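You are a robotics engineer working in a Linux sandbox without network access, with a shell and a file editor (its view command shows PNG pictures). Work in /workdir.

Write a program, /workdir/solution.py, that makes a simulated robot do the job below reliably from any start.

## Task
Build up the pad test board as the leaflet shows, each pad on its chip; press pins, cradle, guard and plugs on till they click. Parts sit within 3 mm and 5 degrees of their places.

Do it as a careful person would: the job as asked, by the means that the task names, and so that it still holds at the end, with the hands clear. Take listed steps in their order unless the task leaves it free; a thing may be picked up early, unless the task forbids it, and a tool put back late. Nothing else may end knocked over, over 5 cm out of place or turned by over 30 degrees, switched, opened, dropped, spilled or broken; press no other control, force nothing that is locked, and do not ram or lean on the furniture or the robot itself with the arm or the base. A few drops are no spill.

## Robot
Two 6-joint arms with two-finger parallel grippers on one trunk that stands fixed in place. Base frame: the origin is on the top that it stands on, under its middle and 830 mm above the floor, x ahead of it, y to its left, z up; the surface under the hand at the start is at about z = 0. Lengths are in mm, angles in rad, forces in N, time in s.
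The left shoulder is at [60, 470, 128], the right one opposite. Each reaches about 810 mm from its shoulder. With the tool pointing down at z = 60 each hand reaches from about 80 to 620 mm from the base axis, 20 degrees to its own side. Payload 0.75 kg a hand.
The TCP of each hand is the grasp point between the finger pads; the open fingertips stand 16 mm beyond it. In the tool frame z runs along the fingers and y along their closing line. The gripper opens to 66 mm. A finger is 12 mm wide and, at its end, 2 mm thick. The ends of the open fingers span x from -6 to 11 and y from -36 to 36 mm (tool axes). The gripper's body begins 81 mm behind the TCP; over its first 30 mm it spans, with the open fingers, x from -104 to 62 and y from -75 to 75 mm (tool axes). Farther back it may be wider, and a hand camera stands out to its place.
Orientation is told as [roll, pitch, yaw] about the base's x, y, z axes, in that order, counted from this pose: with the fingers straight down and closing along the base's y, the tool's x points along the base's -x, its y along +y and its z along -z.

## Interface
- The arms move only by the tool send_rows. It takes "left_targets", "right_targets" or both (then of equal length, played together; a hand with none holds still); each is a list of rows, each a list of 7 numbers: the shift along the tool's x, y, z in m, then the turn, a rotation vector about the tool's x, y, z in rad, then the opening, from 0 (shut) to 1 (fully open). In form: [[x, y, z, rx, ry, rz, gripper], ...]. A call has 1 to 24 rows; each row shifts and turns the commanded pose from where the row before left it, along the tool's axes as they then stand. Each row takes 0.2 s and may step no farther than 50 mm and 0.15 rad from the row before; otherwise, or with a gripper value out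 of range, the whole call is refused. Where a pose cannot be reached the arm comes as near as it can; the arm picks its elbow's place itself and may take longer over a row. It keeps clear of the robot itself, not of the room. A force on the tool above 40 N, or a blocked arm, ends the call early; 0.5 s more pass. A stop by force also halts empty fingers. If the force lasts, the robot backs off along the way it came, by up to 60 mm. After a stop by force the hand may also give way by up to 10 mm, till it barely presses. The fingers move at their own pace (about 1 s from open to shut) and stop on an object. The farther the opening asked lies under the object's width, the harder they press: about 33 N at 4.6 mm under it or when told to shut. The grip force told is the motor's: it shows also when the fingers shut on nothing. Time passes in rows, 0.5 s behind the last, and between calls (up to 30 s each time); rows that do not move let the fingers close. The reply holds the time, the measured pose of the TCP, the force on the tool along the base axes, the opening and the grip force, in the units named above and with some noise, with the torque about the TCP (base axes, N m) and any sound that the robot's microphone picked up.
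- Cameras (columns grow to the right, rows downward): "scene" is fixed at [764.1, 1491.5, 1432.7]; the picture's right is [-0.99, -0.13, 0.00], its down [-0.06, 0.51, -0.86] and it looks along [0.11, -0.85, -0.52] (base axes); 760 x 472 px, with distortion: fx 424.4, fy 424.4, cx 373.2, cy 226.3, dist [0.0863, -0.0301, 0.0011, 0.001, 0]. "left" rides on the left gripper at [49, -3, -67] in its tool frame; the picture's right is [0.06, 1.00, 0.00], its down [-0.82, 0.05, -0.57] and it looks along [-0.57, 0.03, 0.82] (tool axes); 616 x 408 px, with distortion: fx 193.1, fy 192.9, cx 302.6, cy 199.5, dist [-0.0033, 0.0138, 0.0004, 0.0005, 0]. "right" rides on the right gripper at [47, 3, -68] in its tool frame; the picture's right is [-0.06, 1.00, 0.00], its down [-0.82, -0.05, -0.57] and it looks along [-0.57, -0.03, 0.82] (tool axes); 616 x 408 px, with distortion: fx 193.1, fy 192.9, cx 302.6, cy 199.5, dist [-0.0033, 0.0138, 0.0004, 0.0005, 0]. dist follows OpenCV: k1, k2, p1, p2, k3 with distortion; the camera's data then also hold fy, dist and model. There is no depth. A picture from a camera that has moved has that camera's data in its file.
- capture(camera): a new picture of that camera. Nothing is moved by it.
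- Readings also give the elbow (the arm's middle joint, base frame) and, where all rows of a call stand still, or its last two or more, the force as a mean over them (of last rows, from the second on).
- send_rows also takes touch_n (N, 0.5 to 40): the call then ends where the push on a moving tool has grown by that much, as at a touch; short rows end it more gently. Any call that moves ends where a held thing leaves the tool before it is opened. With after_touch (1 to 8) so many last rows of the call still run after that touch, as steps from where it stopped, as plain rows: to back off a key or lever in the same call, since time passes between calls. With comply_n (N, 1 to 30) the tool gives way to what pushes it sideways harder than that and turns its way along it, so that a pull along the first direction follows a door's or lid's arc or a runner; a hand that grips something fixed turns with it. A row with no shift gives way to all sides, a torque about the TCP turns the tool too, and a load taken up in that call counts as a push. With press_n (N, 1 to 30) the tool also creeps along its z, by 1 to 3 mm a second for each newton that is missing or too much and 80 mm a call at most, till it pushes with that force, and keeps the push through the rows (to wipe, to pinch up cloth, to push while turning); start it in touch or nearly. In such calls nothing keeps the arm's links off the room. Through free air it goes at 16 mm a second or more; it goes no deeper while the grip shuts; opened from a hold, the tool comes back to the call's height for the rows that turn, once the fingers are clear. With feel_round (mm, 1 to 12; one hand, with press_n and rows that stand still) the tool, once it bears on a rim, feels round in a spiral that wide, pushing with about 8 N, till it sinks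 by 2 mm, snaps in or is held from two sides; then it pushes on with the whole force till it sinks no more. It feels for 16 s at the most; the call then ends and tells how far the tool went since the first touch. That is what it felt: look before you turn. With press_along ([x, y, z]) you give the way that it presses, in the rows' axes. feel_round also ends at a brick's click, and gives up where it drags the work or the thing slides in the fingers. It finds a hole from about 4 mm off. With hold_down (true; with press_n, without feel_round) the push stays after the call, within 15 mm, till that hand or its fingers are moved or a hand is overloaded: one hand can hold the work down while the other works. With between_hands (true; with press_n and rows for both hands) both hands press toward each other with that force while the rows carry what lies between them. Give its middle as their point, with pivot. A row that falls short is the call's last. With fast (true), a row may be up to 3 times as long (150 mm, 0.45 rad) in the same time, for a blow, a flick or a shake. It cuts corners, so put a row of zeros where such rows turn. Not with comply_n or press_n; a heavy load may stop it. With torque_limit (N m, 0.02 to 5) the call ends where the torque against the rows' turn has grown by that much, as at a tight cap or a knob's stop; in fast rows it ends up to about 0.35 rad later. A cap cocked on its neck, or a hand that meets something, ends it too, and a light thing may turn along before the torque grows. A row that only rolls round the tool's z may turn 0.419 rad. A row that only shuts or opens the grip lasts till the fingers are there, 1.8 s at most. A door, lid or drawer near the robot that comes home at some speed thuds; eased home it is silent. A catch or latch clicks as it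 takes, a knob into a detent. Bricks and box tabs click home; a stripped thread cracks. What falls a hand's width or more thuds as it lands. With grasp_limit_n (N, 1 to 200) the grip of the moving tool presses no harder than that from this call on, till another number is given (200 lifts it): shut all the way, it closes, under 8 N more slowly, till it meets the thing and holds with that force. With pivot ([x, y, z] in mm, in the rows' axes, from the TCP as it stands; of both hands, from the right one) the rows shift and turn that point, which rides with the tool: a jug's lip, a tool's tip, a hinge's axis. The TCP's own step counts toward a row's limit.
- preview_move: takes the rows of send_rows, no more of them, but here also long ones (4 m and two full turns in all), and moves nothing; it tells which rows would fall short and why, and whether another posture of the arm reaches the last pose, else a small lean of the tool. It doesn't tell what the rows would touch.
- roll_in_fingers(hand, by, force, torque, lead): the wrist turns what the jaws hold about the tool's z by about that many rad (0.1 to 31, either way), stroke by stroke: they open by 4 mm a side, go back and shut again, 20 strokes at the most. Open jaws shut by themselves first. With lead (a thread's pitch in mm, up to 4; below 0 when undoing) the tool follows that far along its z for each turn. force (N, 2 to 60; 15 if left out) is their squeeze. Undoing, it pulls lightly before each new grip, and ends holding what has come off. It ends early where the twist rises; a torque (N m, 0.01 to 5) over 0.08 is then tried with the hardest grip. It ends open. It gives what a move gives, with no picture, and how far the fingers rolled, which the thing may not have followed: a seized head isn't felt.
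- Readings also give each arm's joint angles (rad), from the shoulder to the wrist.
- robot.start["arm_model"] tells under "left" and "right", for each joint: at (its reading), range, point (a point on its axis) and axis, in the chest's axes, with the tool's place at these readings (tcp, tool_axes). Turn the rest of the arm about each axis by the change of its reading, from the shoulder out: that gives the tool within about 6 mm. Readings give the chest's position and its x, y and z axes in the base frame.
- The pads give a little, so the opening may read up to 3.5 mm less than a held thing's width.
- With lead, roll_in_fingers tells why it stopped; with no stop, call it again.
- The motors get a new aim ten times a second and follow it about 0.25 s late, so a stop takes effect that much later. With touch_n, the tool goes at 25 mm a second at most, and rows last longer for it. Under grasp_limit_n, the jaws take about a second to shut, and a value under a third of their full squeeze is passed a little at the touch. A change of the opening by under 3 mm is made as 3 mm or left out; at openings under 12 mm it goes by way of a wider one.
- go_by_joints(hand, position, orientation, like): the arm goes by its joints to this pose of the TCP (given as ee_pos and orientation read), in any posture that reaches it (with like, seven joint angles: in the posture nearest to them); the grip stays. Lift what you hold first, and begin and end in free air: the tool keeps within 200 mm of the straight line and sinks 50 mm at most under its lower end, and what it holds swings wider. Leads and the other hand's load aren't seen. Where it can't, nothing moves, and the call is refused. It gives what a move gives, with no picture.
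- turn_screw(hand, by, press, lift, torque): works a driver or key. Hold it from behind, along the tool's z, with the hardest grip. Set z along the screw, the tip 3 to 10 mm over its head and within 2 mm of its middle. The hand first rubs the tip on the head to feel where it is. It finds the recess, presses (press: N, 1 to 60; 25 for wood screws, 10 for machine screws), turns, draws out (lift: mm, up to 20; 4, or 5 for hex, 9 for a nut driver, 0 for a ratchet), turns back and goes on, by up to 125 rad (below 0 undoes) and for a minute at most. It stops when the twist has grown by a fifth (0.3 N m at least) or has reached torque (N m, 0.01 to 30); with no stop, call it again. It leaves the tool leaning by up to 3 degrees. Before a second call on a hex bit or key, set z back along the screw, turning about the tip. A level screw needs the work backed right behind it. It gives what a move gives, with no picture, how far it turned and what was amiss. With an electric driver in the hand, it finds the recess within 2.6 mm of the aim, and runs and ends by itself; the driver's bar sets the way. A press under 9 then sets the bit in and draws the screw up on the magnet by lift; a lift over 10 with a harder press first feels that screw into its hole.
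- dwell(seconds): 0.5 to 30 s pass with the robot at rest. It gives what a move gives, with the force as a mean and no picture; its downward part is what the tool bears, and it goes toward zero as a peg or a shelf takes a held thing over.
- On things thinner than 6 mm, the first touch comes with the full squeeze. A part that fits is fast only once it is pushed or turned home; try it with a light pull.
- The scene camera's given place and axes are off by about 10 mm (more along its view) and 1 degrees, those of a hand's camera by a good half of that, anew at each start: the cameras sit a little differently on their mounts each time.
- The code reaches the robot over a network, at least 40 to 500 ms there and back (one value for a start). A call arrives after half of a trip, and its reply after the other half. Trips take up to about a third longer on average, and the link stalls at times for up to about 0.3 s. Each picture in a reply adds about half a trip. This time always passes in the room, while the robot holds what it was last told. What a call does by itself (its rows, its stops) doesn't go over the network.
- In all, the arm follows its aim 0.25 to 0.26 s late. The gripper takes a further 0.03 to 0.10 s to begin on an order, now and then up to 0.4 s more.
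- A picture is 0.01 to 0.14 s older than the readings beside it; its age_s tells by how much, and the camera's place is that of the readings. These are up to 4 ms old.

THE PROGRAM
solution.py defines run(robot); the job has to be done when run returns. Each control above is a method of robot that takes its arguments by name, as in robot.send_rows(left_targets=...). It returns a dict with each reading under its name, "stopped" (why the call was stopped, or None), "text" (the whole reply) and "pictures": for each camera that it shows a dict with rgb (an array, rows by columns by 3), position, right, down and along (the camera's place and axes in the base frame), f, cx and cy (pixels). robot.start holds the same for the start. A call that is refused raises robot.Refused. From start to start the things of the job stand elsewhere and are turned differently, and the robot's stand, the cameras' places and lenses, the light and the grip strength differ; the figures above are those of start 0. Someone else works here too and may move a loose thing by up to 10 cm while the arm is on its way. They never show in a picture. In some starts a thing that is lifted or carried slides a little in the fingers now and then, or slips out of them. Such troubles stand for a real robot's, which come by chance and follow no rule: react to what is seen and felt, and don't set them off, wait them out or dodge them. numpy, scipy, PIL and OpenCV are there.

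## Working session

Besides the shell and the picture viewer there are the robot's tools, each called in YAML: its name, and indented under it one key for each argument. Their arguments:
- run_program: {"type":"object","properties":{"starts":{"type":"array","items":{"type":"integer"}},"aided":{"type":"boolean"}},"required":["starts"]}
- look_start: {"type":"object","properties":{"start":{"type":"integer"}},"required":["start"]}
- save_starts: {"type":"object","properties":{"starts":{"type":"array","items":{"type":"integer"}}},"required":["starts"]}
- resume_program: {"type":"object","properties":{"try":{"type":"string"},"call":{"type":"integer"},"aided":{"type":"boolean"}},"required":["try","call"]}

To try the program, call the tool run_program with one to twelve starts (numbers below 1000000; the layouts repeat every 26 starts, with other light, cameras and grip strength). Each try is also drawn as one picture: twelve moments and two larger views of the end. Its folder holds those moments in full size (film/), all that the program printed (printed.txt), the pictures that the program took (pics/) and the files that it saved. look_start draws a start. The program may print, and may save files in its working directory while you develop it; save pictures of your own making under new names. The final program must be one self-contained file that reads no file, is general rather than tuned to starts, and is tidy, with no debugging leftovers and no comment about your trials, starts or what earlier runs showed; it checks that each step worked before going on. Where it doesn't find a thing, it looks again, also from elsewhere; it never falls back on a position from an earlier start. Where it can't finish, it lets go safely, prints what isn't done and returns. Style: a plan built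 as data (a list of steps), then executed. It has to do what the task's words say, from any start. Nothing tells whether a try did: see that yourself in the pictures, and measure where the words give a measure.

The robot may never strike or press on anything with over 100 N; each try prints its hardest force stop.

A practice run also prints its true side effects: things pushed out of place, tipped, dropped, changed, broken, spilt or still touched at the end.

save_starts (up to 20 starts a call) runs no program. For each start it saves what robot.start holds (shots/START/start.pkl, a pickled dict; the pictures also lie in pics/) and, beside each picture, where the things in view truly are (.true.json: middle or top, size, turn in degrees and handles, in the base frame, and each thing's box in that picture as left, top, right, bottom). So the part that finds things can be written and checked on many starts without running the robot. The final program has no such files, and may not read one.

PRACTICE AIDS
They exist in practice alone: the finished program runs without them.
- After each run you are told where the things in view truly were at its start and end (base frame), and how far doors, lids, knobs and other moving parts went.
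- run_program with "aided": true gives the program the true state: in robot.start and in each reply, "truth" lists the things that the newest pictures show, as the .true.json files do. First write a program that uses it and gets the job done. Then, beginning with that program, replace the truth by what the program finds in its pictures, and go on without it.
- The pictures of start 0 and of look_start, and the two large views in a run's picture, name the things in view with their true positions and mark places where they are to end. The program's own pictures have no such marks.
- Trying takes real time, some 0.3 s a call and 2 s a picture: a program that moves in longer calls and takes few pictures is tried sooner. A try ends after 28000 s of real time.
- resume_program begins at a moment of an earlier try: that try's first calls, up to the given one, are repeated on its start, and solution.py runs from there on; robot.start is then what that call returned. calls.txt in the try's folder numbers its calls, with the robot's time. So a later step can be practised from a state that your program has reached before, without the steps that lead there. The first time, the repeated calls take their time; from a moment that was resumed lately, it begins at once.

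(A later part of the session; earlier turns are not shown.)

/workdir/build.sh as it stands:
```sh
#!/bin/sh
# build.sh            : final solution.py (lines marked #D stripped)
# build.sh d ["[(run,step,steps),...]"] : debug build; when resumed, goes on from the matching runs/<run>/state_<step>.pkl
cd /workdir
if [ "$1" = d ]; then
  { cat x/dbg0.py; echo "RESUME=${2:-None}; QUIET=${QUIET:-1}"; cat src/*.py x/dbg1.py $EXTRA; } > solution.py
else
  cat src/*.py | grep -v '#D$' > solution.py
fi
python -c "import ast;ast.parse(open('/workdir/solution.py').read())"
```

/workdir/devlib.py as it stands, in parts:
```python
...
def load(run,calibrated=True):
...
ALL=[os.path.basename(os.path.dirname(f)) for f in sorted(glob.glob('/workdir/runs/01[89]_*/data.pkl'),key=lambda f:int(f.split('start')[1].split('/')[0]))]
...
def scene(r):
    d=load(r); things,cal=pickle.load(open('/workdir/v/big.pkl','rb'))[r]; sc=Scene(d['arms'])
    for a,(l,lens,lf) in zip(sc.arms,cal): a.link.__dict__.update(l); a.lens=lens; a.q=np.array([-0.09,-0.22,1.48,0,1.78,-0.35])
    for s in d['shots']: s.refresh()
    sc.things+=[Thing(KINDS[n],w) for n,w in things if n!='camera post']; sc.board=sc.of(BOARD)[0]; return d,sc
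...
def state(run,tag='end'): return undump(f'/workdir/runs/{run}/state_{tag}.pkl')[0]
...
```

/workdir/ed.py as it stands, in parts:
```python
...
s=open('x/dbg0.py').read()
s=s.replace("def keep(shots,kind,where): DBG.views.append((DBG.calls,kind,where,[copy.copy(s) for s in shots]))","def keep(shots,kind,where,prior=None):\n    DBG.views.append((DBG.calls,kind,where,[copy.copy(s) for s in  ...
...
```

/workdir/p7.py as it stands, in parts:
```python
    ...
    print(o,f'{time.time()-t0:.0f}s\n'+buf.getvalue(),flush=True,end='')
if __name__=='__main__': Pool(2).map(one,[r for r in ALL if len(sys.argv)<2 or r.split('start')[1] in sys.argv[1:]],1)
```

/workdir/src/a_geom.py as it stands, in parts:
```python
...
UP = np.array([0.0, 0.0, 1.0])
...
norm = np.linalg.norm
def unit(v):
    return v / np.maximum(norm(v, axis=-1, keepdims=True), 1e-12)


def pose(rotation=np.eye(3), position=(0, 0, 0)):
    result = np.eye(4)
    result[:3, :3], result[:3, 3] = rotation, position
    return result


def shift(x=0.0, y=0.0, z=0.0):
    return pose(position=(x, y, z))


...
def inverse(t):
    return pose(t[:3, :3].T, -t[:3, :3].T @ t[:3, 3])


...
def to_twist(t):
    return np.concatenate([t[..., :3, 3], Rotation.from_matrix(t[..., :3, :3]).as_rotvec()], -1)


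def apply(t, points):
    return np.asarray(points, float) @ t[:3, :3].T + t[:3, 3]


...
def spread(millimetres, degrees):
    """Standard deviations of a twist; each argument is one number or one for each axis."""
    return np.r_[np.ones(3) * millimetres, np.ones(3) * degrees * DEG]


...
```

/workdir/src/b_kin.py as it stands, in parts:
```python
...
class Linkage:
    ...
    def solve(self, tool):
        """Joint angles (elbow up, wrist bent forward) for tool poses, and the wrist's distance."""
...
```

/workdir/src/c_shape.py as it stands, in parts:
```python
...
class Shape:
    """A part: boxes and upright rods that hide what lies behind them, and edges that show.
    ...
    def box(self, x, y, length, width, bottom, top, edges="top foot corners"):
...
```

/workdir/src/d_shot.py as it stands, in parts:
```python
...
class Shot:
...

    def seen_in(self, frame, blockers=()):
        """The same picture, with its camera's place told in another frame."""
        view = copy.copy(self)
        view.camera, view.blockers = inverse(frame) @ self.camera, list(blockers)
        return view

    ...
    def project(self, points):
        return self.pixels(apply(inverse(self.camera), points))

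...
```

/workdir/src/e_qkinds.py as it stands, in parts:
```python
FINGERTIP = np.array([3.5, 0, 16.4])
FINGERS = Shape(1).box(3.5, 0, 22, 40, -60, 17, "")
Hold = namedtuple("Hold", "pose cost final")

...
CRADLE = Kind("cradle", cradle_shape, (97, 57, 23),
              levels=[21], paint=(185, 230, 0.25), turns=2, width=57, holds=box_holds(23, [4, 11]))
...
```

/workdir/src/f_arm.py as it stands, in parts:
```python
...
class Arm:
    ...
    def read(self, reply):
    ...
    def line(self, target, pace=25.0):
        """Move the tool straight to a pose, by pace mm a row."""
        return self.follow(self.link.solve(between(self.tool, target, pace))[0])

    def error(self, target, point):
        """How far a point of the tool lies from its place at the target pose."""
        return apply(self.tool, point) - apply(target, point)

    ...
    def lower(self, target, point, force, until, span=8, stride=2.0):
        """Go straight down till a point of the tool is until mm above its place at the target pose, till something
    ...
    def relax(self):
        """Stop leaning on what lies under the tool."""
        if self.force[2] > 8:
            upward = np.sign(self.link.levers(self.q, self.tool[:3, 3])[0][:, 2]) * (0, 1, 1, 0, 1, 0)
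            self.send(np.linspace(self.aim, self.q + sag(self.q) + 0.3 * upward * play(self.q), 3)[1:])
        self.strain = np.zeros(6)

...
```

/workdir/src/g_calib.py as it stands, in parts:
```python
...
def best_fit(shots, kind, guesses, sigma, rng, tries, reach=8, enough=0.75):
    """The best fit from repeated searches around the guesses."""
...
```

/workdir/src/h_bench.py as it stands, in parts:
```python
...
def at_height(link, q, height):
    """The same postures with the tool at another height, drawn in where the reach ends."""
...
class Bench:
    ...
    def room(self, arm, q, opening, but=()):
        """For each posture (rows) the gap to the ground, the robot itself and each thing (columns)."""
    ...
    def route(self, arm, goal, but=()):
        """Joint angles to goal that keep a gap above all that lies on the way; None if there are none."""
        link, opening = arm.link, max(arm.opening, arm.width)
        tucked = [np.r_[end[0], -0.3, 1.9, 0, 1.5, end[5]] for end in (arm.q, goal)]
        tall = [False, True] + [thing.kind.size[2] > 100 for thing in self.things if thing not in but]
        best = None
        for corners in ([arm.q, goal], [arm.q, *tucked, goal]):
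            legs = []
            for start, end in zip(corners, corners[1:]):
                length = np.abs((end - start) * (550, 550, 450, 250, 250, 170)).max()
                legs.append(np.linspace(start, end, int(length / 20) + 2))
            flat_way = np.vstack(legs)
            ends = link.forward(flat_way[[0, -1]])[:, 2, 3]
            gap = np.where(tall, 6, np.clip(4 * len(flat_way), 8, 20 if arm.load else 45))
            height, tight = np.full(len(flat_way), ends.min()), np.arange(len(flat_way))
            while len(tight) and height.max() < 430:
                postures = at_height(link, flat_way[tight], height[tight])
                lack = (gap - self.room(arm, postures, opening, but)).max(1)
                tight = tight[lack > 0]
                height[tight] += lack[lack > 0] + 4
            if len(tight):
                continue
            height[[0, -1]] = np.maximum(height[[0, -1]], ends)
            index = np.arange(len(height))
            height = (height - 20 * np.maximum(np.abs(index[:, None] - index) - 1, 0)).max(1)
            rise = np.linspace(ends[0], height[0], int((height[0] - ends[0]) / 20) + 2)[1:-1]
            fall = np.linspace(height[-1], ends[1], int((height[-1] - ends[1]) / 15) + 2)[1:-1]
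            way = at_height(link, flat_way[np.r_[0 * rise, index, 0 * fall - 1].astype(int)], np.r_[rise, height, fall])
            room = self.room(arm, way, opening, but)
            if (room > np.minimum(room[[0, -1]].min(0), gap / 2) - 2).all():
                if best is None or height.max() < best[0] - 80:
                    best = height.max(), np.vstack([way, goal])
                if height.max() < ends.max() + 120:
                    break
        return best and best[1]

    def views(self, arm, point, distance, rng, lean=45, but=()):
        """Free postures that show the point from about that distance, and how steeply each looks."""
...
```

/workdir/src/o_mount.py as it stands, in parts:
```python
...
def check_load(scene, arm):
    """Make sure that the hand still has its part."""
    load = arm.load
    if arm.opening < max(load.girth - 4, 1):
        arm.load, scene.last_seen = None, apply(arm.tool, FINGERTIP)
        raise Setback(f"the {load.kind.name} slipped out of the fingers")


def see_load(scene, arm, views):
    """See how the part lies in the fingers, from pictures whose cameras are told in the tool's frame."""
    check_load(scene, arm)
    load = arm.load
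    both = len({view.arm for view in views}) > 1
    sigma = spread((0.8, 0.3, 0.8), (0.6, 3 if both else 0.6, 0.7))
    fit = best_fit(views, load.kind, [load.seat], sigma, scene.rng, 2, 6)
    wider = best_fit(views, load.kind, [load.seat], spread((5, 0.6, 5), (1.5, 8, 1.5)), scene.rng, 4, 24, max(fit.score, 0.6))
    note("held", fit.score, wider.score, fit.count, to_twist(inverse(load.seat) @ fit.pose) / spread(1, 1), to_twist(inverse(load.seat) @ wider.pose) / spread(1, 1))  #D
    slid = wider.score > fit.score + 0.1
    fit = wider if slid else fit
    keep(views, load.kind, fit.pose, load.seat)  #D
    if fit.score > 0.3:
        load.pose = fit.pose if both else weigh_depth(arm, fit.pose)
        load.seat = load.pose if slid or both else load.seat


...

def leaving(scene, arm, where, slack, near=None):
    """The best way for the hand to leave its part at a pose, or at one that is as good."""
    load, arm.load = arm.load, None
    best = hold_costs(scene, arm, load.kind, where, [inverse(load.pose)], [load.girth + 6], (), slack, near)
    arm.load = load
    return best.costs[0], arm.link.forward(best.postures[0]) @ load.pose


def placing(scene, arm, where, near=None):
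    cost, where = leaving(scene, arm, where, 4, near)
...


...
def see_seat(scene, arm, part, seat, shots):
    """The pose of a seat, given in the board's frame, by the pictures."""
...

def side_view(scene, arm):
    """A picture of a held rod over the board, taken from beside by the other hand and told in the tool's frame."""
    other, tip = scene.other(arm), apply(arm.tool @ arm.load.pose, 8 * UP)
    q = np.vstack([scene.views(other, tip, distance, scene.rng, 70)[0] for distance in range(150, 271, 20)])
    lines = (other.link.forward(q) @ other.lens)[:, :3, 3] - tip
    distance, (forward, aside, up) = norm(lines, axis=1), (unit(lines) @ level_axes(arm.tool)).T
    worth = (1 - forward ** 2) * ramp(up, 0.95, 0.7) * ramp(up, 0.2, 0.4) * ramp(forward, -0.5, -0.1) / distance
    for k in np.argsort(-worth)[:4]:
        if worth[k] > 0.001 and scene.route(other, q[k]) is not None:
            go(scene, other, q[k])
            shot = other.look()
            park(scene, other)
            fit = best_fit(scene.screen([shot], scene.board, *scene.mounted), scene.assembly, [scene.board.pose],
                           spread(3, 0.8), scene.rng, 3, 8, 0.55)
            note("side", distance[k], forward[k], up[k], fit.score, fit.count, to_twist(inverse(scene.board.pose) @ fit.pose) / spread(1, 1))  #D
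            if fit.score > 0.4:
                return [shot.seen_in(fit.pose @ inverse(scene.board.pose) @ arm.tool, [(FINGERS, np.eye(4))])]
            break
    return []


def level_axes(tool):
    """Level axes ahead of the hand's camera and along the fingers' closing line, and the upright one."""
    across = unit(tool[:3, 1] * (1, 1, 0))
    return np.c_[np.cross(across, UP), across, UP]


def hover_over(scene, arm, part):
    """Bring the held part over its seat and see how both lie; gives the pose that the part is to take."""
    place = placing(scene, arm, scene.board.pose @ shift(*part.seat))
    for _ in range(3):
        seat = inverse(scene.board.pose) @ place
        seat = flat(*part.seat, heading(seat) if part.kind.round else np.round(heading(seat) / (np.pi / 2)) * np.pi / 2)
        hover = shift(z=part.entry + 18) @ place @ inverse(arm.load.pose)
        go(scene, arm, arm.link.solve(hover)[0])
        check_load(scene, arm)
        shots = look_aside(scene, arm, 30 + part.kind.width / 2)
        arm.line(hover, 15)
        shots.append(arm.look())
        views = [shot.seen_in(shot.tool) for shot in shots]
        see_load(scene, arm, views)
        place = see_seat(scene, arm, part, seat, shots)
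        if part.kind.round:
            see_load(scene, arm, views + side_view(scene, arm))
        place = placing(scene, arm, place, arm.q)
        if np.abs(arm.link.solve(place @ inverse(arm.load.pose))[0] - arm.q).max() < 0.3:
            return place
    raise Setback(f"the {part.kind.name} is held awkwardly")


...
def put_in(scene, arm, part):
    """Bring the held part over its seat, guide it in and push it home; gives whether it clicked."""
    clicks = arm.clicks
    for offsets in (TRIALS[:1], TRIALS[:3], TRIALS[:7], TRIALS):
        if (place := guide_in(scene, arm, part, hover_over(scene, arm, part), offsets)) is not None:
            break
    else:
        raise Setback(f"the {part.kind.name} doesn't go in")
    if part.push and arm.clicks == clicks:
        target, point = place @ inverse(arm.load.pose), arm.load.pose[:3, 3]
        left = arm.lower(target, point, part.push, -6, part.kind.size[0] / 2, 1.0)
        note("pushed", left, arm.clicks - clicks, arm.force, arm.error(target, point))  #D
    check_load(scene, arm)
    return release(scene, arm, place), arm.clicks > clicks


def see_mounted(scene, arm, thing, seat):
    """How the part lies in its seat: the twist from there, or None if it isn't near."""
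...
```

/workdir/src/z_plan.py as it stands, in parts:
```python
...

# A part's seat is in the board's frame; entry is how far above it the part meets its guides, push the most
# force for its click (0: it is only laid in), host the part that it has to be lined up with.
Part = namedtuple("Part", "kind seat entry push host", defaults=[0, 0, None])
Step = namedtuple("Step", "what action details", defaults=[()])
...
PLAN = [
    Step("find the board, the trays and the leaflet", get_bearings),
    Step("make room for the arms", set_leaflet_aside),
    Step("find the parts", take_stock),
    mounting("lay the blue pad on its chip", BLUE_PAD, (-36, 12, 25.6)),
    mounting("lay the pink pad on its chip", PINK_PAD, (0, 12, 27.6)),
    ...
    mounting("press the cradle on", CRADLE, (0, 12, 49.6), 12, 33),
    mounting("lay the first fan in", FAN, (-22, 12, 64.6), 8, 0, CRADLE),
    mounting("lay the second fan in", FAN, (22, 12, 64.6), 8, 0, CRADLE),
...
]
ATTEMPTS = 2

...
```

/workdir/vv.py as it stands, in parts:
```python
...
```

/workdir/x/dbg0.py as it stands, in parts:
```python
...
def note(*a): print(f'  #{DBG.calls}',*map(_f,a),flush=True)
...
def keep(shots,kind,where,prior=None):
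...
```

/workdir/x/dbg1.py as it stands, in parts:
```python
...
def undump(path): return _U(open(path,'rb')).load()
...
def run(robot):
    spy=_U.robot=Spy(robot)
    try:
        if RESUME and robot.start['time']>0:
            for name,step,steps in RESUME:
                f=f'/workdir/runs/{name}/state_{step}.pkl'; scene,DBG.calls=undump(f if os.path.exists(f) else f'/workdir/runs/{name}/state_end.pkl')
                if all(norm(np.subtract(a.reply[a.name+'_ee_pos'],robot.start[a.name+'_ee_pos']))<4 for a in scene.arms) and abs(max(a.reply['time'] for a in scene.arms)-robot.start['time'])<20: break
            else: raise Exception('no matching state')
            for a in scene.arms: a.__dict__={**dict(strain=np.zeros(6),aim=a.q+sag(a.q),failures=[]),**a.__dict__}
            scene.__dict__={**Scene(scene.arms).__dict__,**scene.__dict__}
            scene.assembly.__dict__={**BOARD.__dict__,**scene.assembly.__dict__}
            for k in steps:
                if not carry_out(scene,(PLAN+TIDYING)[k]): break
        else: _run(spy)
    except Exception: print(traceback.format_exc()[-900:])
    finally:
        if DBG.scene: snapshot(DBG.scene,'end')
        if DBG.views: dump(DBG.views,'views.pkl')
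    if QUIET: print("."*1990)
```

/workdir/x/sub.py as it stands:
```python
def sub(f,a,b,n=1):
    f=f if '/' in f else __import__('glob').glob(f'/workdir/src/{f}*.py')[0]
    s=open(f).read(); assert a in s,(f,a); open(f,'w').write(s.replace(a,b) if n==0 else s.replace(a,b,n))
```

resume_program:
  try: "runs/043_start14"
  call: 529
  aided: true

```text
start 14: the program ran to its end; ended at 829 s after 0 calls; force stops 0; side effects: none; picture: runs/047_start14/film.png
truly, at the start (base frame, mm): pad test board middle [248.0, 62.0, 22.0], turned -153.0 degrees; gap pad middle [221.0, 269.0, 18.0], turned -100.0 degrees; heat sink middle [294.0, 292.0, 23.0], turned -94.0 degrees; cooling fan middle [314.0, -130.0, 18.0], turned -159.0 degrees; cooling fan middle [226.0, -225.0, 18.0], turned 49.0 degrees; push pin middle [317.0, 409.0, 14.0], turned 171.0 degrees; push pin middle [393.0, 408.0, 14.0], turned -29.0 degrees; push pin middle [435.0, 263.0, 6.0], turned -177.0 degrees; fan cradle middle [222.0, -135.0, 20.0], turned -89.0 degrees; fan guard middle [219.0, -324.0, 16.0], turned -13.0 degrees; sensor plug middle [323.0, -73.0, 14.0], turned 87.0 degrees; sensor plug middle [353.0, -289.0, 14.0], turned -127.0 degrees; sensor plug middle [315.0, -373.0, 7.0], turned -110.0 degrees; fan board middle [278.0, -199.0, 13.0], turned -89.0 degrees; heat sink board middle [297.0, 321.0, 13.0], turned -100.0 degrees; test board leaflet middle [587.0, 67.0, 133.0], turned -95.0 degrees
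truly, at the end (base frame, mm): pad test board middle [248.0, 62.0, 22.0], turned -153.0 degrees; heat sink middle [253.0, 50.0, 47.0], turned -153.0 degrees; cooling fan middle [314.0, -130.0, 18.0], turned -159.0 degrees; cooling fan middle [226.0, -225.0, 18.0], turned 49.0 degrees; push pin middle [316.0, 406.0, 14.0], turned -116.0 degrees; push pin middle [391.0, 406.0, 14.0], turned -102.0 degrees; fan cradle middle [222.0, -135.0, 20.0], turned -89.0 degrees; fan guard middle [219.0, -324.0, 16.0], turned -13.0 degrees; sensor plug middle [323.0, -73.0, 14.0], turned 87.0 degrees; sensor plug middle [353.0, -289.0, 14.0], turned -127.0 degrees; sensor plug middle [315.0, -373.0, 7.0], turned -110.0 degrees; fan board middle [278.0, -199.0, 13.0], turned -89.0 degrees; test board leaflet middle [587.0, 67.0, 133.0], turned -95.0 degrees; table sign middle [520.0, -500.0, 55.0], turned -176.0 degrees; heat sink board middle [297.0, 321.0, 13.0], turned -100.0 degrees; seventh island drawer middle [82.0, 180.0, -171.0], slid to 0.0 (shut 0.0, open 360.0)
truly, parts that move: seventh island drawer slides from 0 (shut) to 360 (open) mm: 0 at the start, 0 to 0 on the way, 0 at the end; sixth island drawer slides from 0 (shut) to 360 (open) mm: 0 at the start, 0 to 0 on the way, 0 at the end
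Traceback (most recent call last):
  File "solution.py", line 2465, in run
    else: raise Exception('no matching state')
          ^^^^^^^^^^^^^^^^^^^^^^^^^^^^^^^^^^^^
Exception: no matching state

......................................................................................................................................................................................................................................................................................................................................................................................................................................................................................................................................................................................................................................................................................................................................................................................................................................................................................................................................................................................................................................................................................................................................................................................................................................................................................................................................................................................................................................................................................................................................................................................................................................................................................................................................................................................................................................................................................................................................................................................................................................................................
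```

```bash
cd /workdir; grep '^==' runs/043_start14/printed.txt | head -9; sed -i "s/<4 for a in scene.arms) and abs(max(a.reply\['time'\] for a in scene.arms)-robot.start\['time'\])<20: break/<8 for a in scene.arms): break/" x/dbg1.py; grep -c '<8 for' x/dbg1.py; ./build.sh d "[('043_start14',7,range(7,20)),('043_start2',7,range(7,20)),('043_start23',3,[15,16,17])]"
```

```text
== [0] find the board, the trays and the leaflet call 0 t=0
== [1] make room for the arms call 134 t=245
== [2] find the parts call 134 t=245
== [3] lay the blue pad on its chip call 244 t=463
== [4] lay the pink pad on its chip call 299 t=533
== [5] lay the yellow pad on its chip call 352 t=600
== [6] set the heat sink on the pads call 444 t=726
== [7] press the first pin in call 529 t=829
== [8] press the second pin in call 599 t=922
1
```

resume_program:
  try: "runs/043_start14"
  call: 529
  aided: true

```text
start 14: the program ran to its end; ended at 1050 s after 142 calls; force stops 0; side effects: tb pin is still touched; picture: runs/048_start14/film.png
truly, at the start (base frame, mm): pad test board middle [248.0, 62.0, 22.0], turned -153.0 degrees; gap pad middle [221.0, 269.0, 18.0], turned -100.0 degrees; heat sink middle [294.0, 292.0, 23.0], turned -94.0 degrees; cooling fan middle [314.0, -130.0, 18.0], turned -159.0 degrees; cooling fan middle [226.0, -225.0, 18.0], turned 49.0 degrees; push pin middle [317.0, 409.0, 14.0], turned 171.0 degrees; push pin middle [393.0, 408.0, 14.0], turned -29.0 degrees; push pin middle [435.0, 263.0, 6.0], turned -177.0 degrees; fan cradle middle [222.0, -135.0, 20.0], turned -89.0 degrees; fan guard middle [219.0, -324.0, 16.0], turned -13.0 degrees; sensor plug middle [323.0, -73.0, 14.0], turned 87.0 degrees; sensor plug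 middle [353.0, -289.0, 14.0], turned -127.0 degrees; sensor plug middle [315.0, -373.0, 7.0], turned -110.0 degrees; fan board middle [278.0, -199.0, 13.0], turned -89.0 degrees; heat sink board middle [297.0, 321.0, 13.0], turned -100.0 degrees; test board leaflet middle [587.0, 67.0, 133.0], turned -95.0 degrees
truly, at the end (base frame, mm): pad test board middle [248.0, 62.0, 22.0], turned -153.0 degrees; heat sink middle [253.0, 51.0, 47.0], turned -153.0 degrees; cooling fan middle [314.0, -130.0, 18.0], turned -159.0 degrees; cooling fan middle [226.0, -225.0, 18.0], turned 49.0 degrees; push pin middle [196.0, 6.0, 103.0], turned 129.0 degrees; push pin middle [304.0, 97.0, 43.0], turned 97.0 degrees; fan cradle middle [222.0, -135.0, 20.0], turned -89.0 degrees; fan guard middle [219.0, -324.0, 16.0], turned -13.0 degrees; sensor plug middle [323.0, -73.0, 14.0], turned 87.0 degrees; sensor plug middle [353.0, -289.0, 14.0], turned -127.0 degrees; sensor plug middle [315.0, -373.0, 7.0], turned -110.0 degrees; fan board middle [278.0, -199.0, 13.0], turned -89.0 degrees; table sign middle [520.0, -500.0, 55.0], turned -176.0 degrees; heat sink board middle [297.0, 321.0, 13.0], turned -100.0 degrees; seventh island drawer middle [82.0, 180.0, -171.0], slid to 0.0 (shut 0.0, open 360.0); test board leaflet middle [587.0, 67.0, 133.0], turned -95.0 degrees
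truly, parts that move: seventh island drawer slides from 0 (shut) to 360 (open) mm: 0 at the start, 0 to 0 on the way, 0 at the end; sixth island drawer slides from 0 (shut) to 360 (open) mm: 0 at the start, 0 to 0 on the way, 0 at the end
.66 100 [1.36 -0.25 0.33 0.51 -0.02 0] [10 0.57 1.13 1.83 -3.81 0.01]
  #653 board 0.64 612 [0.61 0.27 -0.84 0.11 0.33 0.42]
  #659 side 210.00 0.29 0.46 0.77 725 [2.01 0.13 1.53 -0.11 -0.32 -0.35]
  #659 held 0.62 0.63 170 [0.35 -0.17 -0.38 0.09 0.28 0] [0.33 -0.09 -0.4 0.32 0.25 0]
  #662 over [-0.18 0.16 0.74]
  #664 over [0.1 -0.23 0.04]
  #668 in [0 0] 15.63 [-0.24 -0.51 16]
press the second pin in: the left arm has no free way
press the second pin in: the left arm has no free way
  #671 FAILED 67s
..................................................................................................................................................................................................................................................................................................................................................................................................................................................................................................................................................................................................................................................................................................................................................................................................................................................................................................................................................................................................................................................................................................................................................................................................................................................................................................................................................................................................................................................................................................................................................................................................................................................................................................................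....................................................................................................................................................................................................................................................................................................................................................
```

```bash
cd /workdir; cut -c1-170 runs/048_start14/printed.txt | grep -v '^\.\.\.\.'; sed -i 's/^    if QUIET: print("."\*1990)/    if QUIET: print(" "*1990)/' x/dbg1.py; grep -n '^#66[4-9]' runs/048_start14/trace.txt | cut -c1-150;  Z=0.8 G=0.7 N=3 python vv.py 048_start14 659
```

```text
== [7] press the first pin in call 529 t=0
  #531 move pin Move left 0.73 True
  #539 approach pin [0.67 0.27 0.21 0.16]
  #539   truth pin [431 269 6.79] err [-4.11 5.7 0.79] tilt 85 
  #539 then Move 0.79 True
  #547 at 0.37 [0.07 0.38 -0.37] 25.12 25 [6.4 -3.5 1.4]
  #548 shut 12.40
  #556 held 0.52 0.60 100 [-0.16 -0.31 -0.47 0.3 -0.01 -0] [3.15 0.08 0.06 1.86 -4.4 -0]
  #556 board 0.72 1082 [-1.66 0.28 0.18 0.11 0.25 -0.12]
  #562 side 230.00 0.17 0.50 0.77 621 [2.66 -1.15 1.19 -0.02 0.33 -0.05]
  #562 held 0.52 0.59 138 [-1.42 -0.43 -0.22 -0.15 -1.47 -0] [-1.52 -0.22 -0.21 1.62 -1.48 0.01]
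  #565 over [-0.12 0.62 -0.41]
  #577 over [0.09 -0.08 0.14]
  #581 in [0 0] 14.26 [-0.16 -1.04 14]
  #590 held 0.53 0.61 100 [0.35 0.13 0.04 0.52 -0.01 -0] [11 1.19 0.31 2.8 -5.19 -0.01]
  #590 board 0.70 1130 [-0.16 0.2 0.19 0.11 0.05 -0.13]
  #595 side 250.00 -0.04 0.41 0.77 720 [3.13 -1.08 2.3 -1.07 -0.02 0.34]
  #595 held 0.55 0.58 136 [2.95 0.29 0.34 0.52 -2.72 -0.01] [2.96 0.51 0.29 2.11 -2.03 0]
  #599 over [-0.72 0.47 0.33]
  #604 over [0.11 0.07 -0.39]
  #610 in [0 0] 4.59 [-0.33 0.06 4.59]
  #616 TEXT left heard: snap
  #616 pushed -0.90 1 [-3.7 4.2 14] [-0.2 0.25 -0.9]
  #626 board 0.78 1197 [-0.32 -0.03 0.09 0.16 -0.26 0.15]
  #626 mounted 0.49 170 [-0.52 0.63 -0.02 0 -0 0]
  #626 ok 112s
== [8] press the second pin in call 626 t=966
  #628 move pin Move left 1.33 True
  #636 approach pin [0.72 0.25 0.16 0.14]
  #636   truth pin [388 410 13] err [-3.21 4.03 -0.79] tilt 82 
  #636 then Move 1.37 True
  #643 at 0.17 [-0.56 -0.33 -0.42] 22.39 25 [-1 0.8 5.8]
  #644 shut 12.40
  #653 held 0.55 0.66 100 [1.36 -0.25 0.33 0.51 -0.02 0] [10 0.57 1.13 1.83 -3.81 0.01]
  #653 board 0.64 612 [0.61 0.27 -0.84 0.11 0.33 0.42]
  #659 side 210.00 0.29 0.46 0.77 725 [2.01 0.13 1.53 -0.11 -0.32 -0.35]
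  #659 held 0.62 0.63 170 [0.35 -0.17 -0.38 0.09 0.28 0] [0.33 -0.09 -0.4 0.32 0.25 0]
  #662 over [-0.18 0.16 0.74]
  #664 over [0.1 -0.23 0.04]
  #668 in [0 0] 15.63 [-0.24 -0.51 16]
press the second pin in: the left arm has no free way
press the second pin in: the left arm has no free way
  #671 FAILED 67s
64:#664 settle [0.1 -0.23 0.04] [0.16 0.39 -0.88] [-0.96 21 -2.63 1.31 1.83 2.54] [-0.8 7.5 3.5]
65:#665 lower [0.2 -0.58 16] [0.26 0.37 -1.02] 0 [0.7 10 4.4]
66:#666 lower [0.04 -0.59 16] [0.24 0.31 -0.91] 3.00 [0.7 6.9 7.5]
67:#667 lower [-0.23 -0.57 16] [0.08 0.35 -0.86] 5.93 [0 7.5 11]
68:#668 lower [-0.24 -0.51 16] [-0.13 0.47 -0.79] 8.89 [2 8.6 13]
```

View /workdir/v/vv.png

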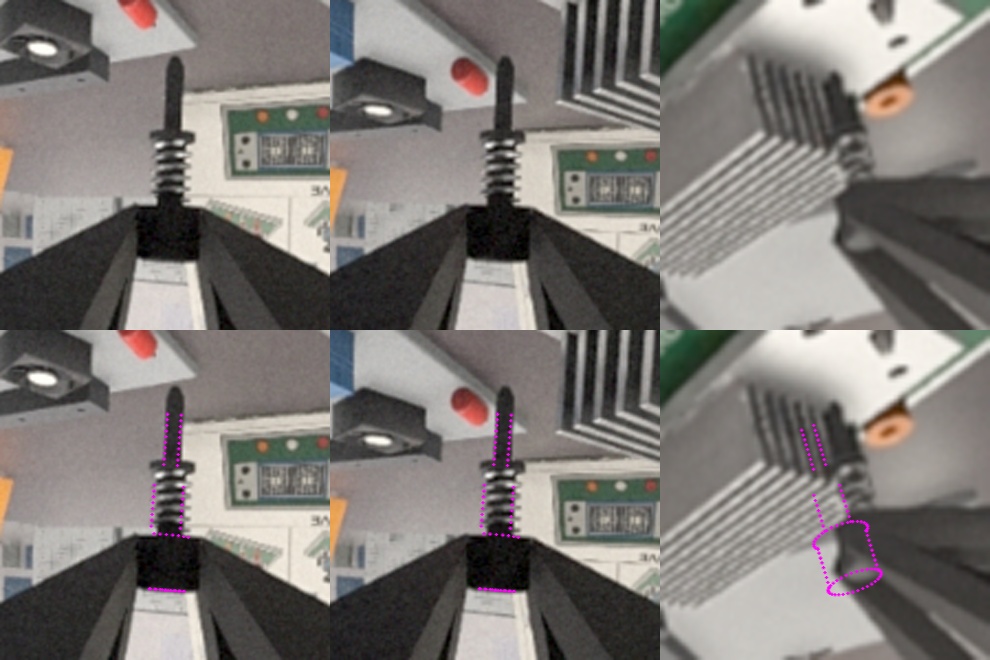

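```bash
cd /workdir; cat > t31.py <<'E'
from devlib import *
def strip(s,where,res=0.08,half=9,z0=-6,z1=47):
    eye=apply(inverse(where),s.camera[:3,3]); a=unit(np.cross(UP,eye-20*UP))
    z=np.arange(z0,z1,res); u=np.arange(-half,half,res)
    X=z[None,:,None]*UP+u[:,None,None]*a
    o=cv2.remap(s.rgb,s.project(apply(where,X)).astype(np.float32),None,cv2.INTER_CUBIC); o=(255*(o/255.)**.6).astype(np.uint8)
    for v in range(-5,47,5):
        p=int((v-z0)/res); cv2.line(o,(p,0),(p,12),(255,0,0)); cv2.putText(o,str(v),(p-6,26),0,.4,(255,0,0))
    for v in (0,15,30,42): p=int((v-z0)/res); o[::4,p]=(0,255,0)
    l=unit(eye-20*UP); cv2.putText(o,f'{np.degrees(np.arcsin(l[2])):.0f}deg {norm(eye-20*UP):.0f}mm',(5,o.shape[0]-8),0,.5,(0,0,255))
    return o
if __name__=='__main__':
  T=[]
  for run,calls,pr in (('048_start14',(539,636),0),('048_start14',(556,653),1),('046_start11',(420,495,559),0),('046_start11',(445,512,585),1)):
    V=undump(f'runs/{run}/views.pkl'); seen=set()
    for call,kind,where,shots in V:
        if call in calls and call not in seen:
            seen.add(call); T.append(strip(shots[-1],shots[0].prior if pr else where))
  T=T+[0*T[0]]*(-len(T)%2)
  cv2.imwrite('v/vv.png',np.vstack([np.hstack(T[i:i+2]) for i in range(0,len(T),2)])[...,::-1])
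  d=load(ALL[0]); print([ (t['name'],t['size']) for t in d['truth'] if 'pin' in t['name'] or 'plug' in t['name']])
E
python t31.py
```

```text
[('push pin', [14.0, 14.0, 42.0]), ('push pin', [14.0, 14.0, 42.0]), ('push pin', [14.0, 14.0, 42.0]), ('sensor plug', [13.0, 13.0, 32.0]), ('push pin', [14.0, 14.0, 42.0]), ('sensor plug', [13.0, 13.0, 32.0]), ('sensor plug', [13.0, 13.0, 32.0])]
```

View /workdir/v/vv.png

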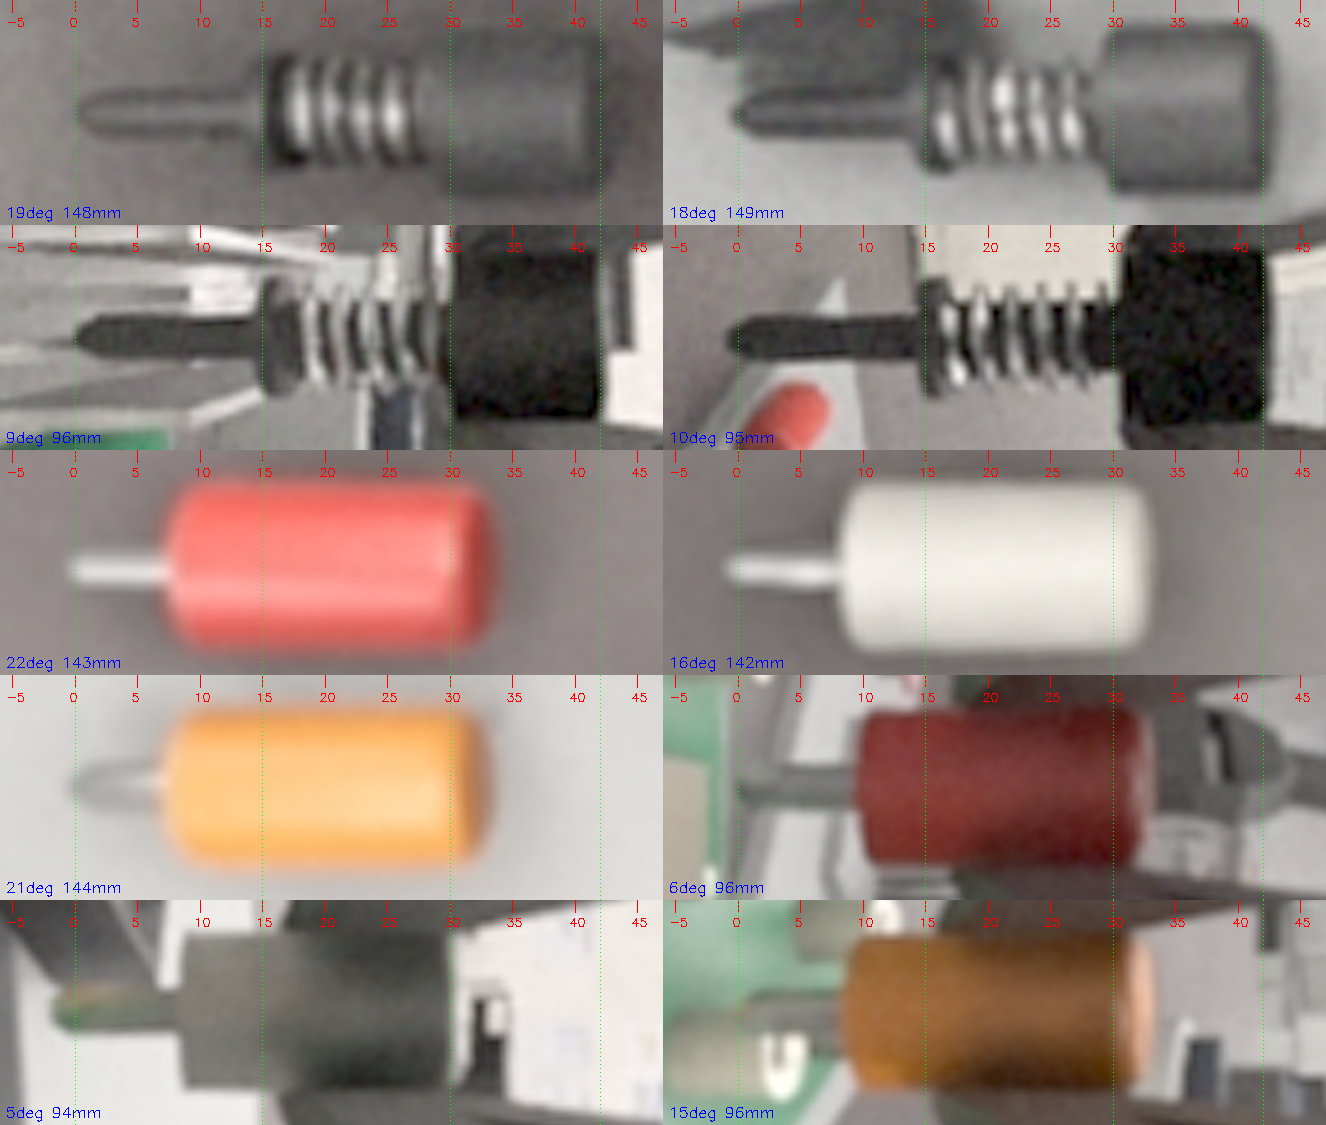

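```bash
cd /workdir; cat > t32.py <<'E'
from devlib import *
sc=state('048_start14'); arm=sc.arms[0]; part=PLAN[8].details[0]
names=['ground','robot']+[t.kind.name for t in sc.things]
def show(q):
    r=sc.room(arm,q,max(arm.opening,arm.width))[0]; print(q,[(names[j],round(float(r[j]),1)) for j in np.argsort(r)[:4]])
show(arm.q)
place=placing(sc,arm,sc.board.pose@shift(*part.seat)); hover=shift(z=33)@place@inverse(arm.load.pose); q=arm.link.solve(hover)[0]; show(q)
for h in (100,150,200,300,400): show(at_height(arm.link,arm.q,h))
print(sc.route(arm,q))
E
python t32.py
```

```text
[ 1.63  0.28  1.86 -1.19  0.98  2.01] [('camera post', 3.6), ('heat sink', 29.6), ('board', 41.3), ('yellow pad', 54.8)]
[ 1.63  0.33  1.89 -1.24  0.95  2.09] [('camera post', 5.3), ('heat sink', 17.1), ('board', 17.8), ('yellow pad', 29.2)]
[ 1.63  0.33  1.89 -1.24  0.95  2.11] [('camera post', 3.6), ('board', 17.3), ('heat sink', 17.3), ('yellow pad', 29.8)]
[ 1.63  0.24  1.83 -1.15  1.    1.94] [('camera post', 3.6), ('heat sink', 47.8), ("robot's foot", 60.0), ('robot', 60.0)]
[ 1.63  0.17  1.75 -1.07  1.07  1.78] [('camera post', 3.6), ('robot', 60.0), ("robot's foot", 60.0), ("robot's foot", 60.0)]
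[ 1.63  0.11  1.49 -0.95  1.23  1.48] [('camera post', 3.6), ('robot', 60.0), ("robot's foot", 60.0), ("robot's foot", 60.0)]
[ 1.63  0.16  1.09 -0.89  1.45  1.19] [('camera post', 3.6), ('robot', 60.0), ("robot's foot", 60.0), ("robot's foot", 60.0)]
None
```

```bash
cd /workdir; grep '^#\(59[9]\|6[01][0-9]\|47[0-6]\|46[3-9]\)' runs/046_start11/trace.txt | cut -c1-150; grep '^#6[01][0-9]' runs/048_start14/trace.txt | cut -c1-150
```

```text
#463 lower [0.18 0.09 10] [-0.23 0.33 -0.41] 0 [-7.3 6.2 2.1]
#464 lower [0.09 0.99 4.39] [-0.59 0.16 -0.07] 2.19 [-14 8.7 2.8]
#465 lower [0.49 0.66 4.15] [-0.57 0.36 -0.14] 0 [2.3 0.8 0.9]
#466 lower [0.29 0.71 2.7] [-0.42 0.34 0.1] 2.88 [1.2 1.2 7.7]
#467 lower [0.38 0.66 2.61] [-0.38 0.3 -0.01] 2.56 [-1.8 3.3 6.7]
#468 lower [0.48 0.56 2.31] [-0.41 0.28 -0.14] 5.83 [12 -5.7 9.8]
#469 lower [0.44 0.51 2.22] [-0.27 0.34 -0.45] 8.54 [7.4 -2.5 11]
#470 lower [0.58 0.44 1.69] [-0.34 0.43 -0.44] 11.81 [3.3 -1.2 12]
#471 lower [0.41 0.52 2.49] [-0.27 0.51 -0.29] 0 [-1.9 3.4 6.7]
#472 lower [0.44 0.57 2.23] [-0.18 0.35 -0.37] 3.50 [-10 7.5 9.1]
#473 lower [0.51 0.61 2.14] [-0.25 0.27 -0.4] 5.66 [5.8 -1.1 8.7]
#474 lower [0.48 0.66 1.93] [-0.19 0.34 -0.9] 8.63 [14 -6.6 11]
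#475 lower [0.46 0.79 1.84] [-0.21 0.32 -0.79] 11.07 [11 -5.7 14]
#476 lower [0.51 0.83 0.9] [-0.34 0.42 -0.91] 14.07 [4.9 -2.6 15]
#599 settle [-0.02 -0.1 0.36] [0.57 0.33 0.16] [-0.38 -25 0.15 0.26 -0.12 3.37] [9.7 -6.3 -5.8]
#600 lower [0.12 -0.26 10] [0.33 0.11 -0.56] 0 [16 -9.8 -1.6]
#601 lower [0.74 -0 9.2] [0.1 0.38 -0.76] 0 [9.9 -6.2 -2.3]
#602 lower [0.94 0.05 8.78] [0.02 0.41 -0.72] 1.16 [11 -5.3 2.2]
#603 lower [0.78 0.47 5.2] [-0.27 0.71 -0.95] 3.57 [9.1 -4.5 0]
#604 lower [0.5 0.4 3.85] [0.13 0.75 -0.64] 0.07 [-9.3 7.4 7.1]
#605 lower [0.49 0.19 3.57] [0.15 0.69 -0.64] 0.02 [-13 10 8.1]
#606 lower [0.41 0.2 2.42] [0.16 0.51 -0.54] 2.78 [-12 9.1 9.4]
#607 lower [0.35 0.24 2.25] [0.15 0.38 -0.44] 3.27 [-11 7.8 11]
#608 lower [0.44 0.11 2.07] [0.14 0.32 -0.62] 6.32 [4.2 -0.7 12]
#609 lower [0.2 0.21 2.06] [-0.04 0.24 -0.62] 0.20 [-9.4 8.3 8]
#610 lower [0.28 -0.03 1.81] [0.21 0.16 -0.62] 3.69 [-8.4 8.1 12]
#611 lower [0.27 -0.04 1.65] [0.47 0.14 -0.51] 5.88 [-0.7 2.4 14]
#612 lower [0.13 -0.12 1.5] [0.6 0.01 -0.55] 8.54 [1.6 -0.8 16]
#613 lower [0.14 -0.16 1.41] [0.69 0.04 -0.47] 11.26 [3 -0.7 19]
#614 lower [0.04 -0.16 1.31] [0.69 0.04 -0.47] 14.25 [-6 4.7 22]
#615 lower [-0.16 -0.22 1.09] [0.45 0.01 -0.82] 17.23 [9 -6.7 24]
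#616 lower [-0.18 -0.29 1.09] [0.33 -0.04 -0.97] 19.58 [9.9 -5.3 24]
#617 lower [-0.15 -0.43 0.89] [0.25 0.3 -0.84] 23.06 [8.9 -5.5 27]
#618 lower [-0.65 -0.79 0.19] [0.66 0.52 -0.44] 25.53 [8.3 -5.9 34]
#600 settle [0.63 -0.47 2.59] [0.3 0.91 -1.49] [-2.42 -2.5 6.31 -0.47 -4.13 -3.04] [11 -8.2 0.1]
#601 settle [0.99 -0.51 2.38] [0.35 0.98 -1.59] [-0.88 -1 6.86 -0.32 -4.9 -1.1] [6.9 -5.9 0.6]
#602 settle [0.38 -0.27 0.49] [0.41 1 -1.68] [-0.39 0.01 3.57 -0.44 -1.98 -2.35] [11 -7.4 0.6]
#603 settle [0.37 -0.27 -0.5] [0.42 1 -1.68] [-0.23 -1.44 4.08 0.01 0.47 0.28] [10 -6.9 1]
#604 settle [0.11 0.07 -0.39] [0.37 0.92 -1.58] [-0.14 -1.15 2.53 0.43 2.8 0.25] [1 -1.2 -0.7]
#605 lower [0.55 -0.49 14] [0.41 1.12 -1.94] 0 [8.6 -6.8 1.2]
#606 lower [0.6 -0.65 14] [0.21 1.18 -2.16] 0 [3.6 -2.5 0.8]
#607 lower [-0.26 0.04 8.07] [-0.56 0.64 -2.56] 2.41 [-0.3 0.8 7.1]
#608 lower [-0.31 0.15 6.02] [-0.18 0.47 -2.3] 0 [0.4 0 7.6]
#609 lower [-0.36 0.14 5.67] [0.37 0.29 -1.93] 0 [1.9 -0.8 8.4]
#610 lower [-0.33 0.06 4.59] [0.32 0.09 -2.15] 2.57 [4.8 -1.6 12]
#611 lower [-0.26 0.09 4.5] [0.4 0.06 -2.13] 0 [0.6 -0.8 8.8]
#612 lower [-0.33 0.07 4.25] [0.75 -0.24 -2.29] 3.02 [-6.2 5 12]
#613 lower [-0.03 0.02 3.95] [0.39 -0.36 -2.64] 5.19 [0.3 1.5 13]
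#614 lower [-0.1 0.05 3.22] [0.29 -0.1 -2.35] 7.11 [-4.4 6.7 12]
#615 lower [-0.15 0.08 2.93] [0.11 -0.17 -2.46] 6.81 [-7 7.4 14]
#616 lower [-0.2 0.25 -0.9] [0.02 -0.45 -2.46] 8.76 [-3.7 4.2 14]
```

```bash
cd /workdir; cat > ed.py <<'E'
exec(open('x/sub.py').read())
s=open('src/o_mount.py').read()
a=s.index('def see_load'); b=s.index('def leaving')
s=s[:a]+'''def see_load(scene, arm, shots):
    """See how the part lies in the fingers."""
    check_load(scene, arm)
    load, views = arm.load, [shot.seen_in(shot.tool) for shot in shots]
    sigma = spread((3 if load.kind.round else 0.8, 0.3, 0.8), (0.6, 0.4, 0.7))
    fit = best_fit(views, load.kind, [load.seat], sigma, scene.rng, 2, 6)
    wider = best_fit(views, load.kind, [load.seat], spread((4, 0.6, 5), (1.5, 5, 1.5)), scene.rng, 4, 24, max(fit.score, 0.6))
    note("held", fit.score, wider.score, fit.count, to_twist(inverse(load.seat) @ fit.pose) / spread(1, 1), to_twist(inverse(load.seat) @ wider.pose) / spread(1, 1))  #D
    slid = wider.score > fit.score + 0.1
    fit = wider if slid else fit
    keep(views, load.kind, fit.pose, load.seat)  #D
    if fit.score > 0.3:
        load.pose = weigh_depth(arm, fit.pose)
        note("  taken", slid, to_twist(inverse(load.seat) @ load.pose) / spread(1, 1))  #D
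        load.seat = load.pose if slid else load.seat


def weigh_depth(arm, seen):
    """The camera tells poorly how far off a small part is: weigh that against the grasp, and against a slide down."""
    load, back = arm.load, inverse(seen)
    line = unit(apply(back, arm.lens[:3, 3]) - load.kind.head)
    slide = load.kind.head - apply(back @ load.seat, load.kind.head)
    doubt = np.diag(np.square((0.7, 0.3, 3)))
    blur = 0.02 * np.eye(3) + np.outer(line, line) * np.square(800 / load.kind.width ** 2)
    return seen @ shift(*doubt @ np.linalg.solve(doubt + blur, slide) - slide)


'''+s[b:]
a=s.index('def side_view'); b=s.index('def level_axes')
s=s[:a]+s[b:]
s=s.replace('''        views = [shot.seen_in(shot.tool) for shot in shots]
        see_load(scene, arm, views)
        place = see_seat(scene, arm, part, seat, shots)
        if part.kind.round:
            see_load(scene, arm, views + side_view(scene, arm))
        place = placing(scene, arm, place, arm.q)
''','''        see_load(scene, arm, shots)
        place = placing(scene, arm, see_seat(scene, arm, part, seat, shots), arm.q)
''')
s=s.replace('''    if part.push and arm.clicks == clicks:
        target, point = place @ inverse(arm.load.pose), arm.load.pose[:3, 3]
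        left = arm.lower(target, point, part.push, -6, part.kind.size[0] / 2, 1.0)
        note("pushed", left, arm.clicks - clicks, arm.force, arm.error(target, point))  #D
    check_load(scene, arm)
''','''    target, point = place @ inverse(arm.load.pose), arm.load.pose[:3, 3]
    for _ in range(3):
        if part.clicks and arm.clicks == clicks:
            check_load(scene, arm)
            left = arm.lower(target, point, 37, -6, part.kind.size[0] / 2, 1.0)
            note("pushed", left, arm.clicks - clicks, arm.force, arm.error(target, point))  #D
            arm.relax()
''')
open('src/o_mount.py','w').write(s)
sub('e_qkinds','''FINGERS = Shape(1).box(3.5, 0, 22, 40, -60, 17, "")
''','')
sub('d_shot','''    def seen_in(self, frame, blockers=()):''','''    def seen_in(self, frame):''')
sub('d_shot','''self.camera, list(blockers)''','''self.camera, []''')
sub('h_bench','''            gap = np.where(tall, 6, np.clip(4 * len(flat_way), 8, 20 if arm.load else 45))
''','''            gap = np.where(tall, np.minimum(spare - 1, 6), np.clip(4 * len(flat_way), 8, 20 if arm.load else 45))
''')
sub('h_bench','''        best = None
        for corners''','''        best, spare = None, self.room(arm, [arm.q, goal], opening, but).min(0)
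        for corners''')
sub('h_bench','''            room = self.room(arm, way, opening, but)
            if (room > np.minimum(room[[0, -1]].min(0), gap / 2) - 2).all():''','''            if (self.room(arm, way, opening, but) > np.minimum(spare, gap / 2) - 2).all():''')
sub('z_plan','''# A part's seat is in the board's frame; entry is how far above it the part meets its guides, push the most
# force for its click (0: it is only laid in), host the part that it has to be lined up with.
Part = namedtuple("Part", "kind seat entry push host", defaults=[0, 0, None])''','''# A part's seat is in the board's frame; entry is how far above it the part meets its guides, clicks whether it
# has to be pressed home, host the part that it has to be lined up with.
Part = namedtuple("Part", "kind seat entry clicks host", defaults=[0, False, None])''')
sub('z_plan',', 33',', True',0)
sub('z_plan',', 8, 0, CRADLE',', 8, False, CRADLE',0)
sub('z_plan','ATTEMPTS = 2','ATTEMPTS = 4')
s=open('x/dbg1.py').read()
s=s.replace('print(" "*1990)','print("-"*1990)')
open('x/dbg1.py','w').write(s)
E
python ed.py; ./build.sh d; tail -5 x/dbg1.py
```

```text
    except Exception: print(traceback.format_exc()[-900:])
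    finally:
        if DBG.scene: snapshot(DBG.scene,'end')
        if DBG.views: dump(DBG.views,'views.pkl')
    if QUIET: print("-"*1990)
```

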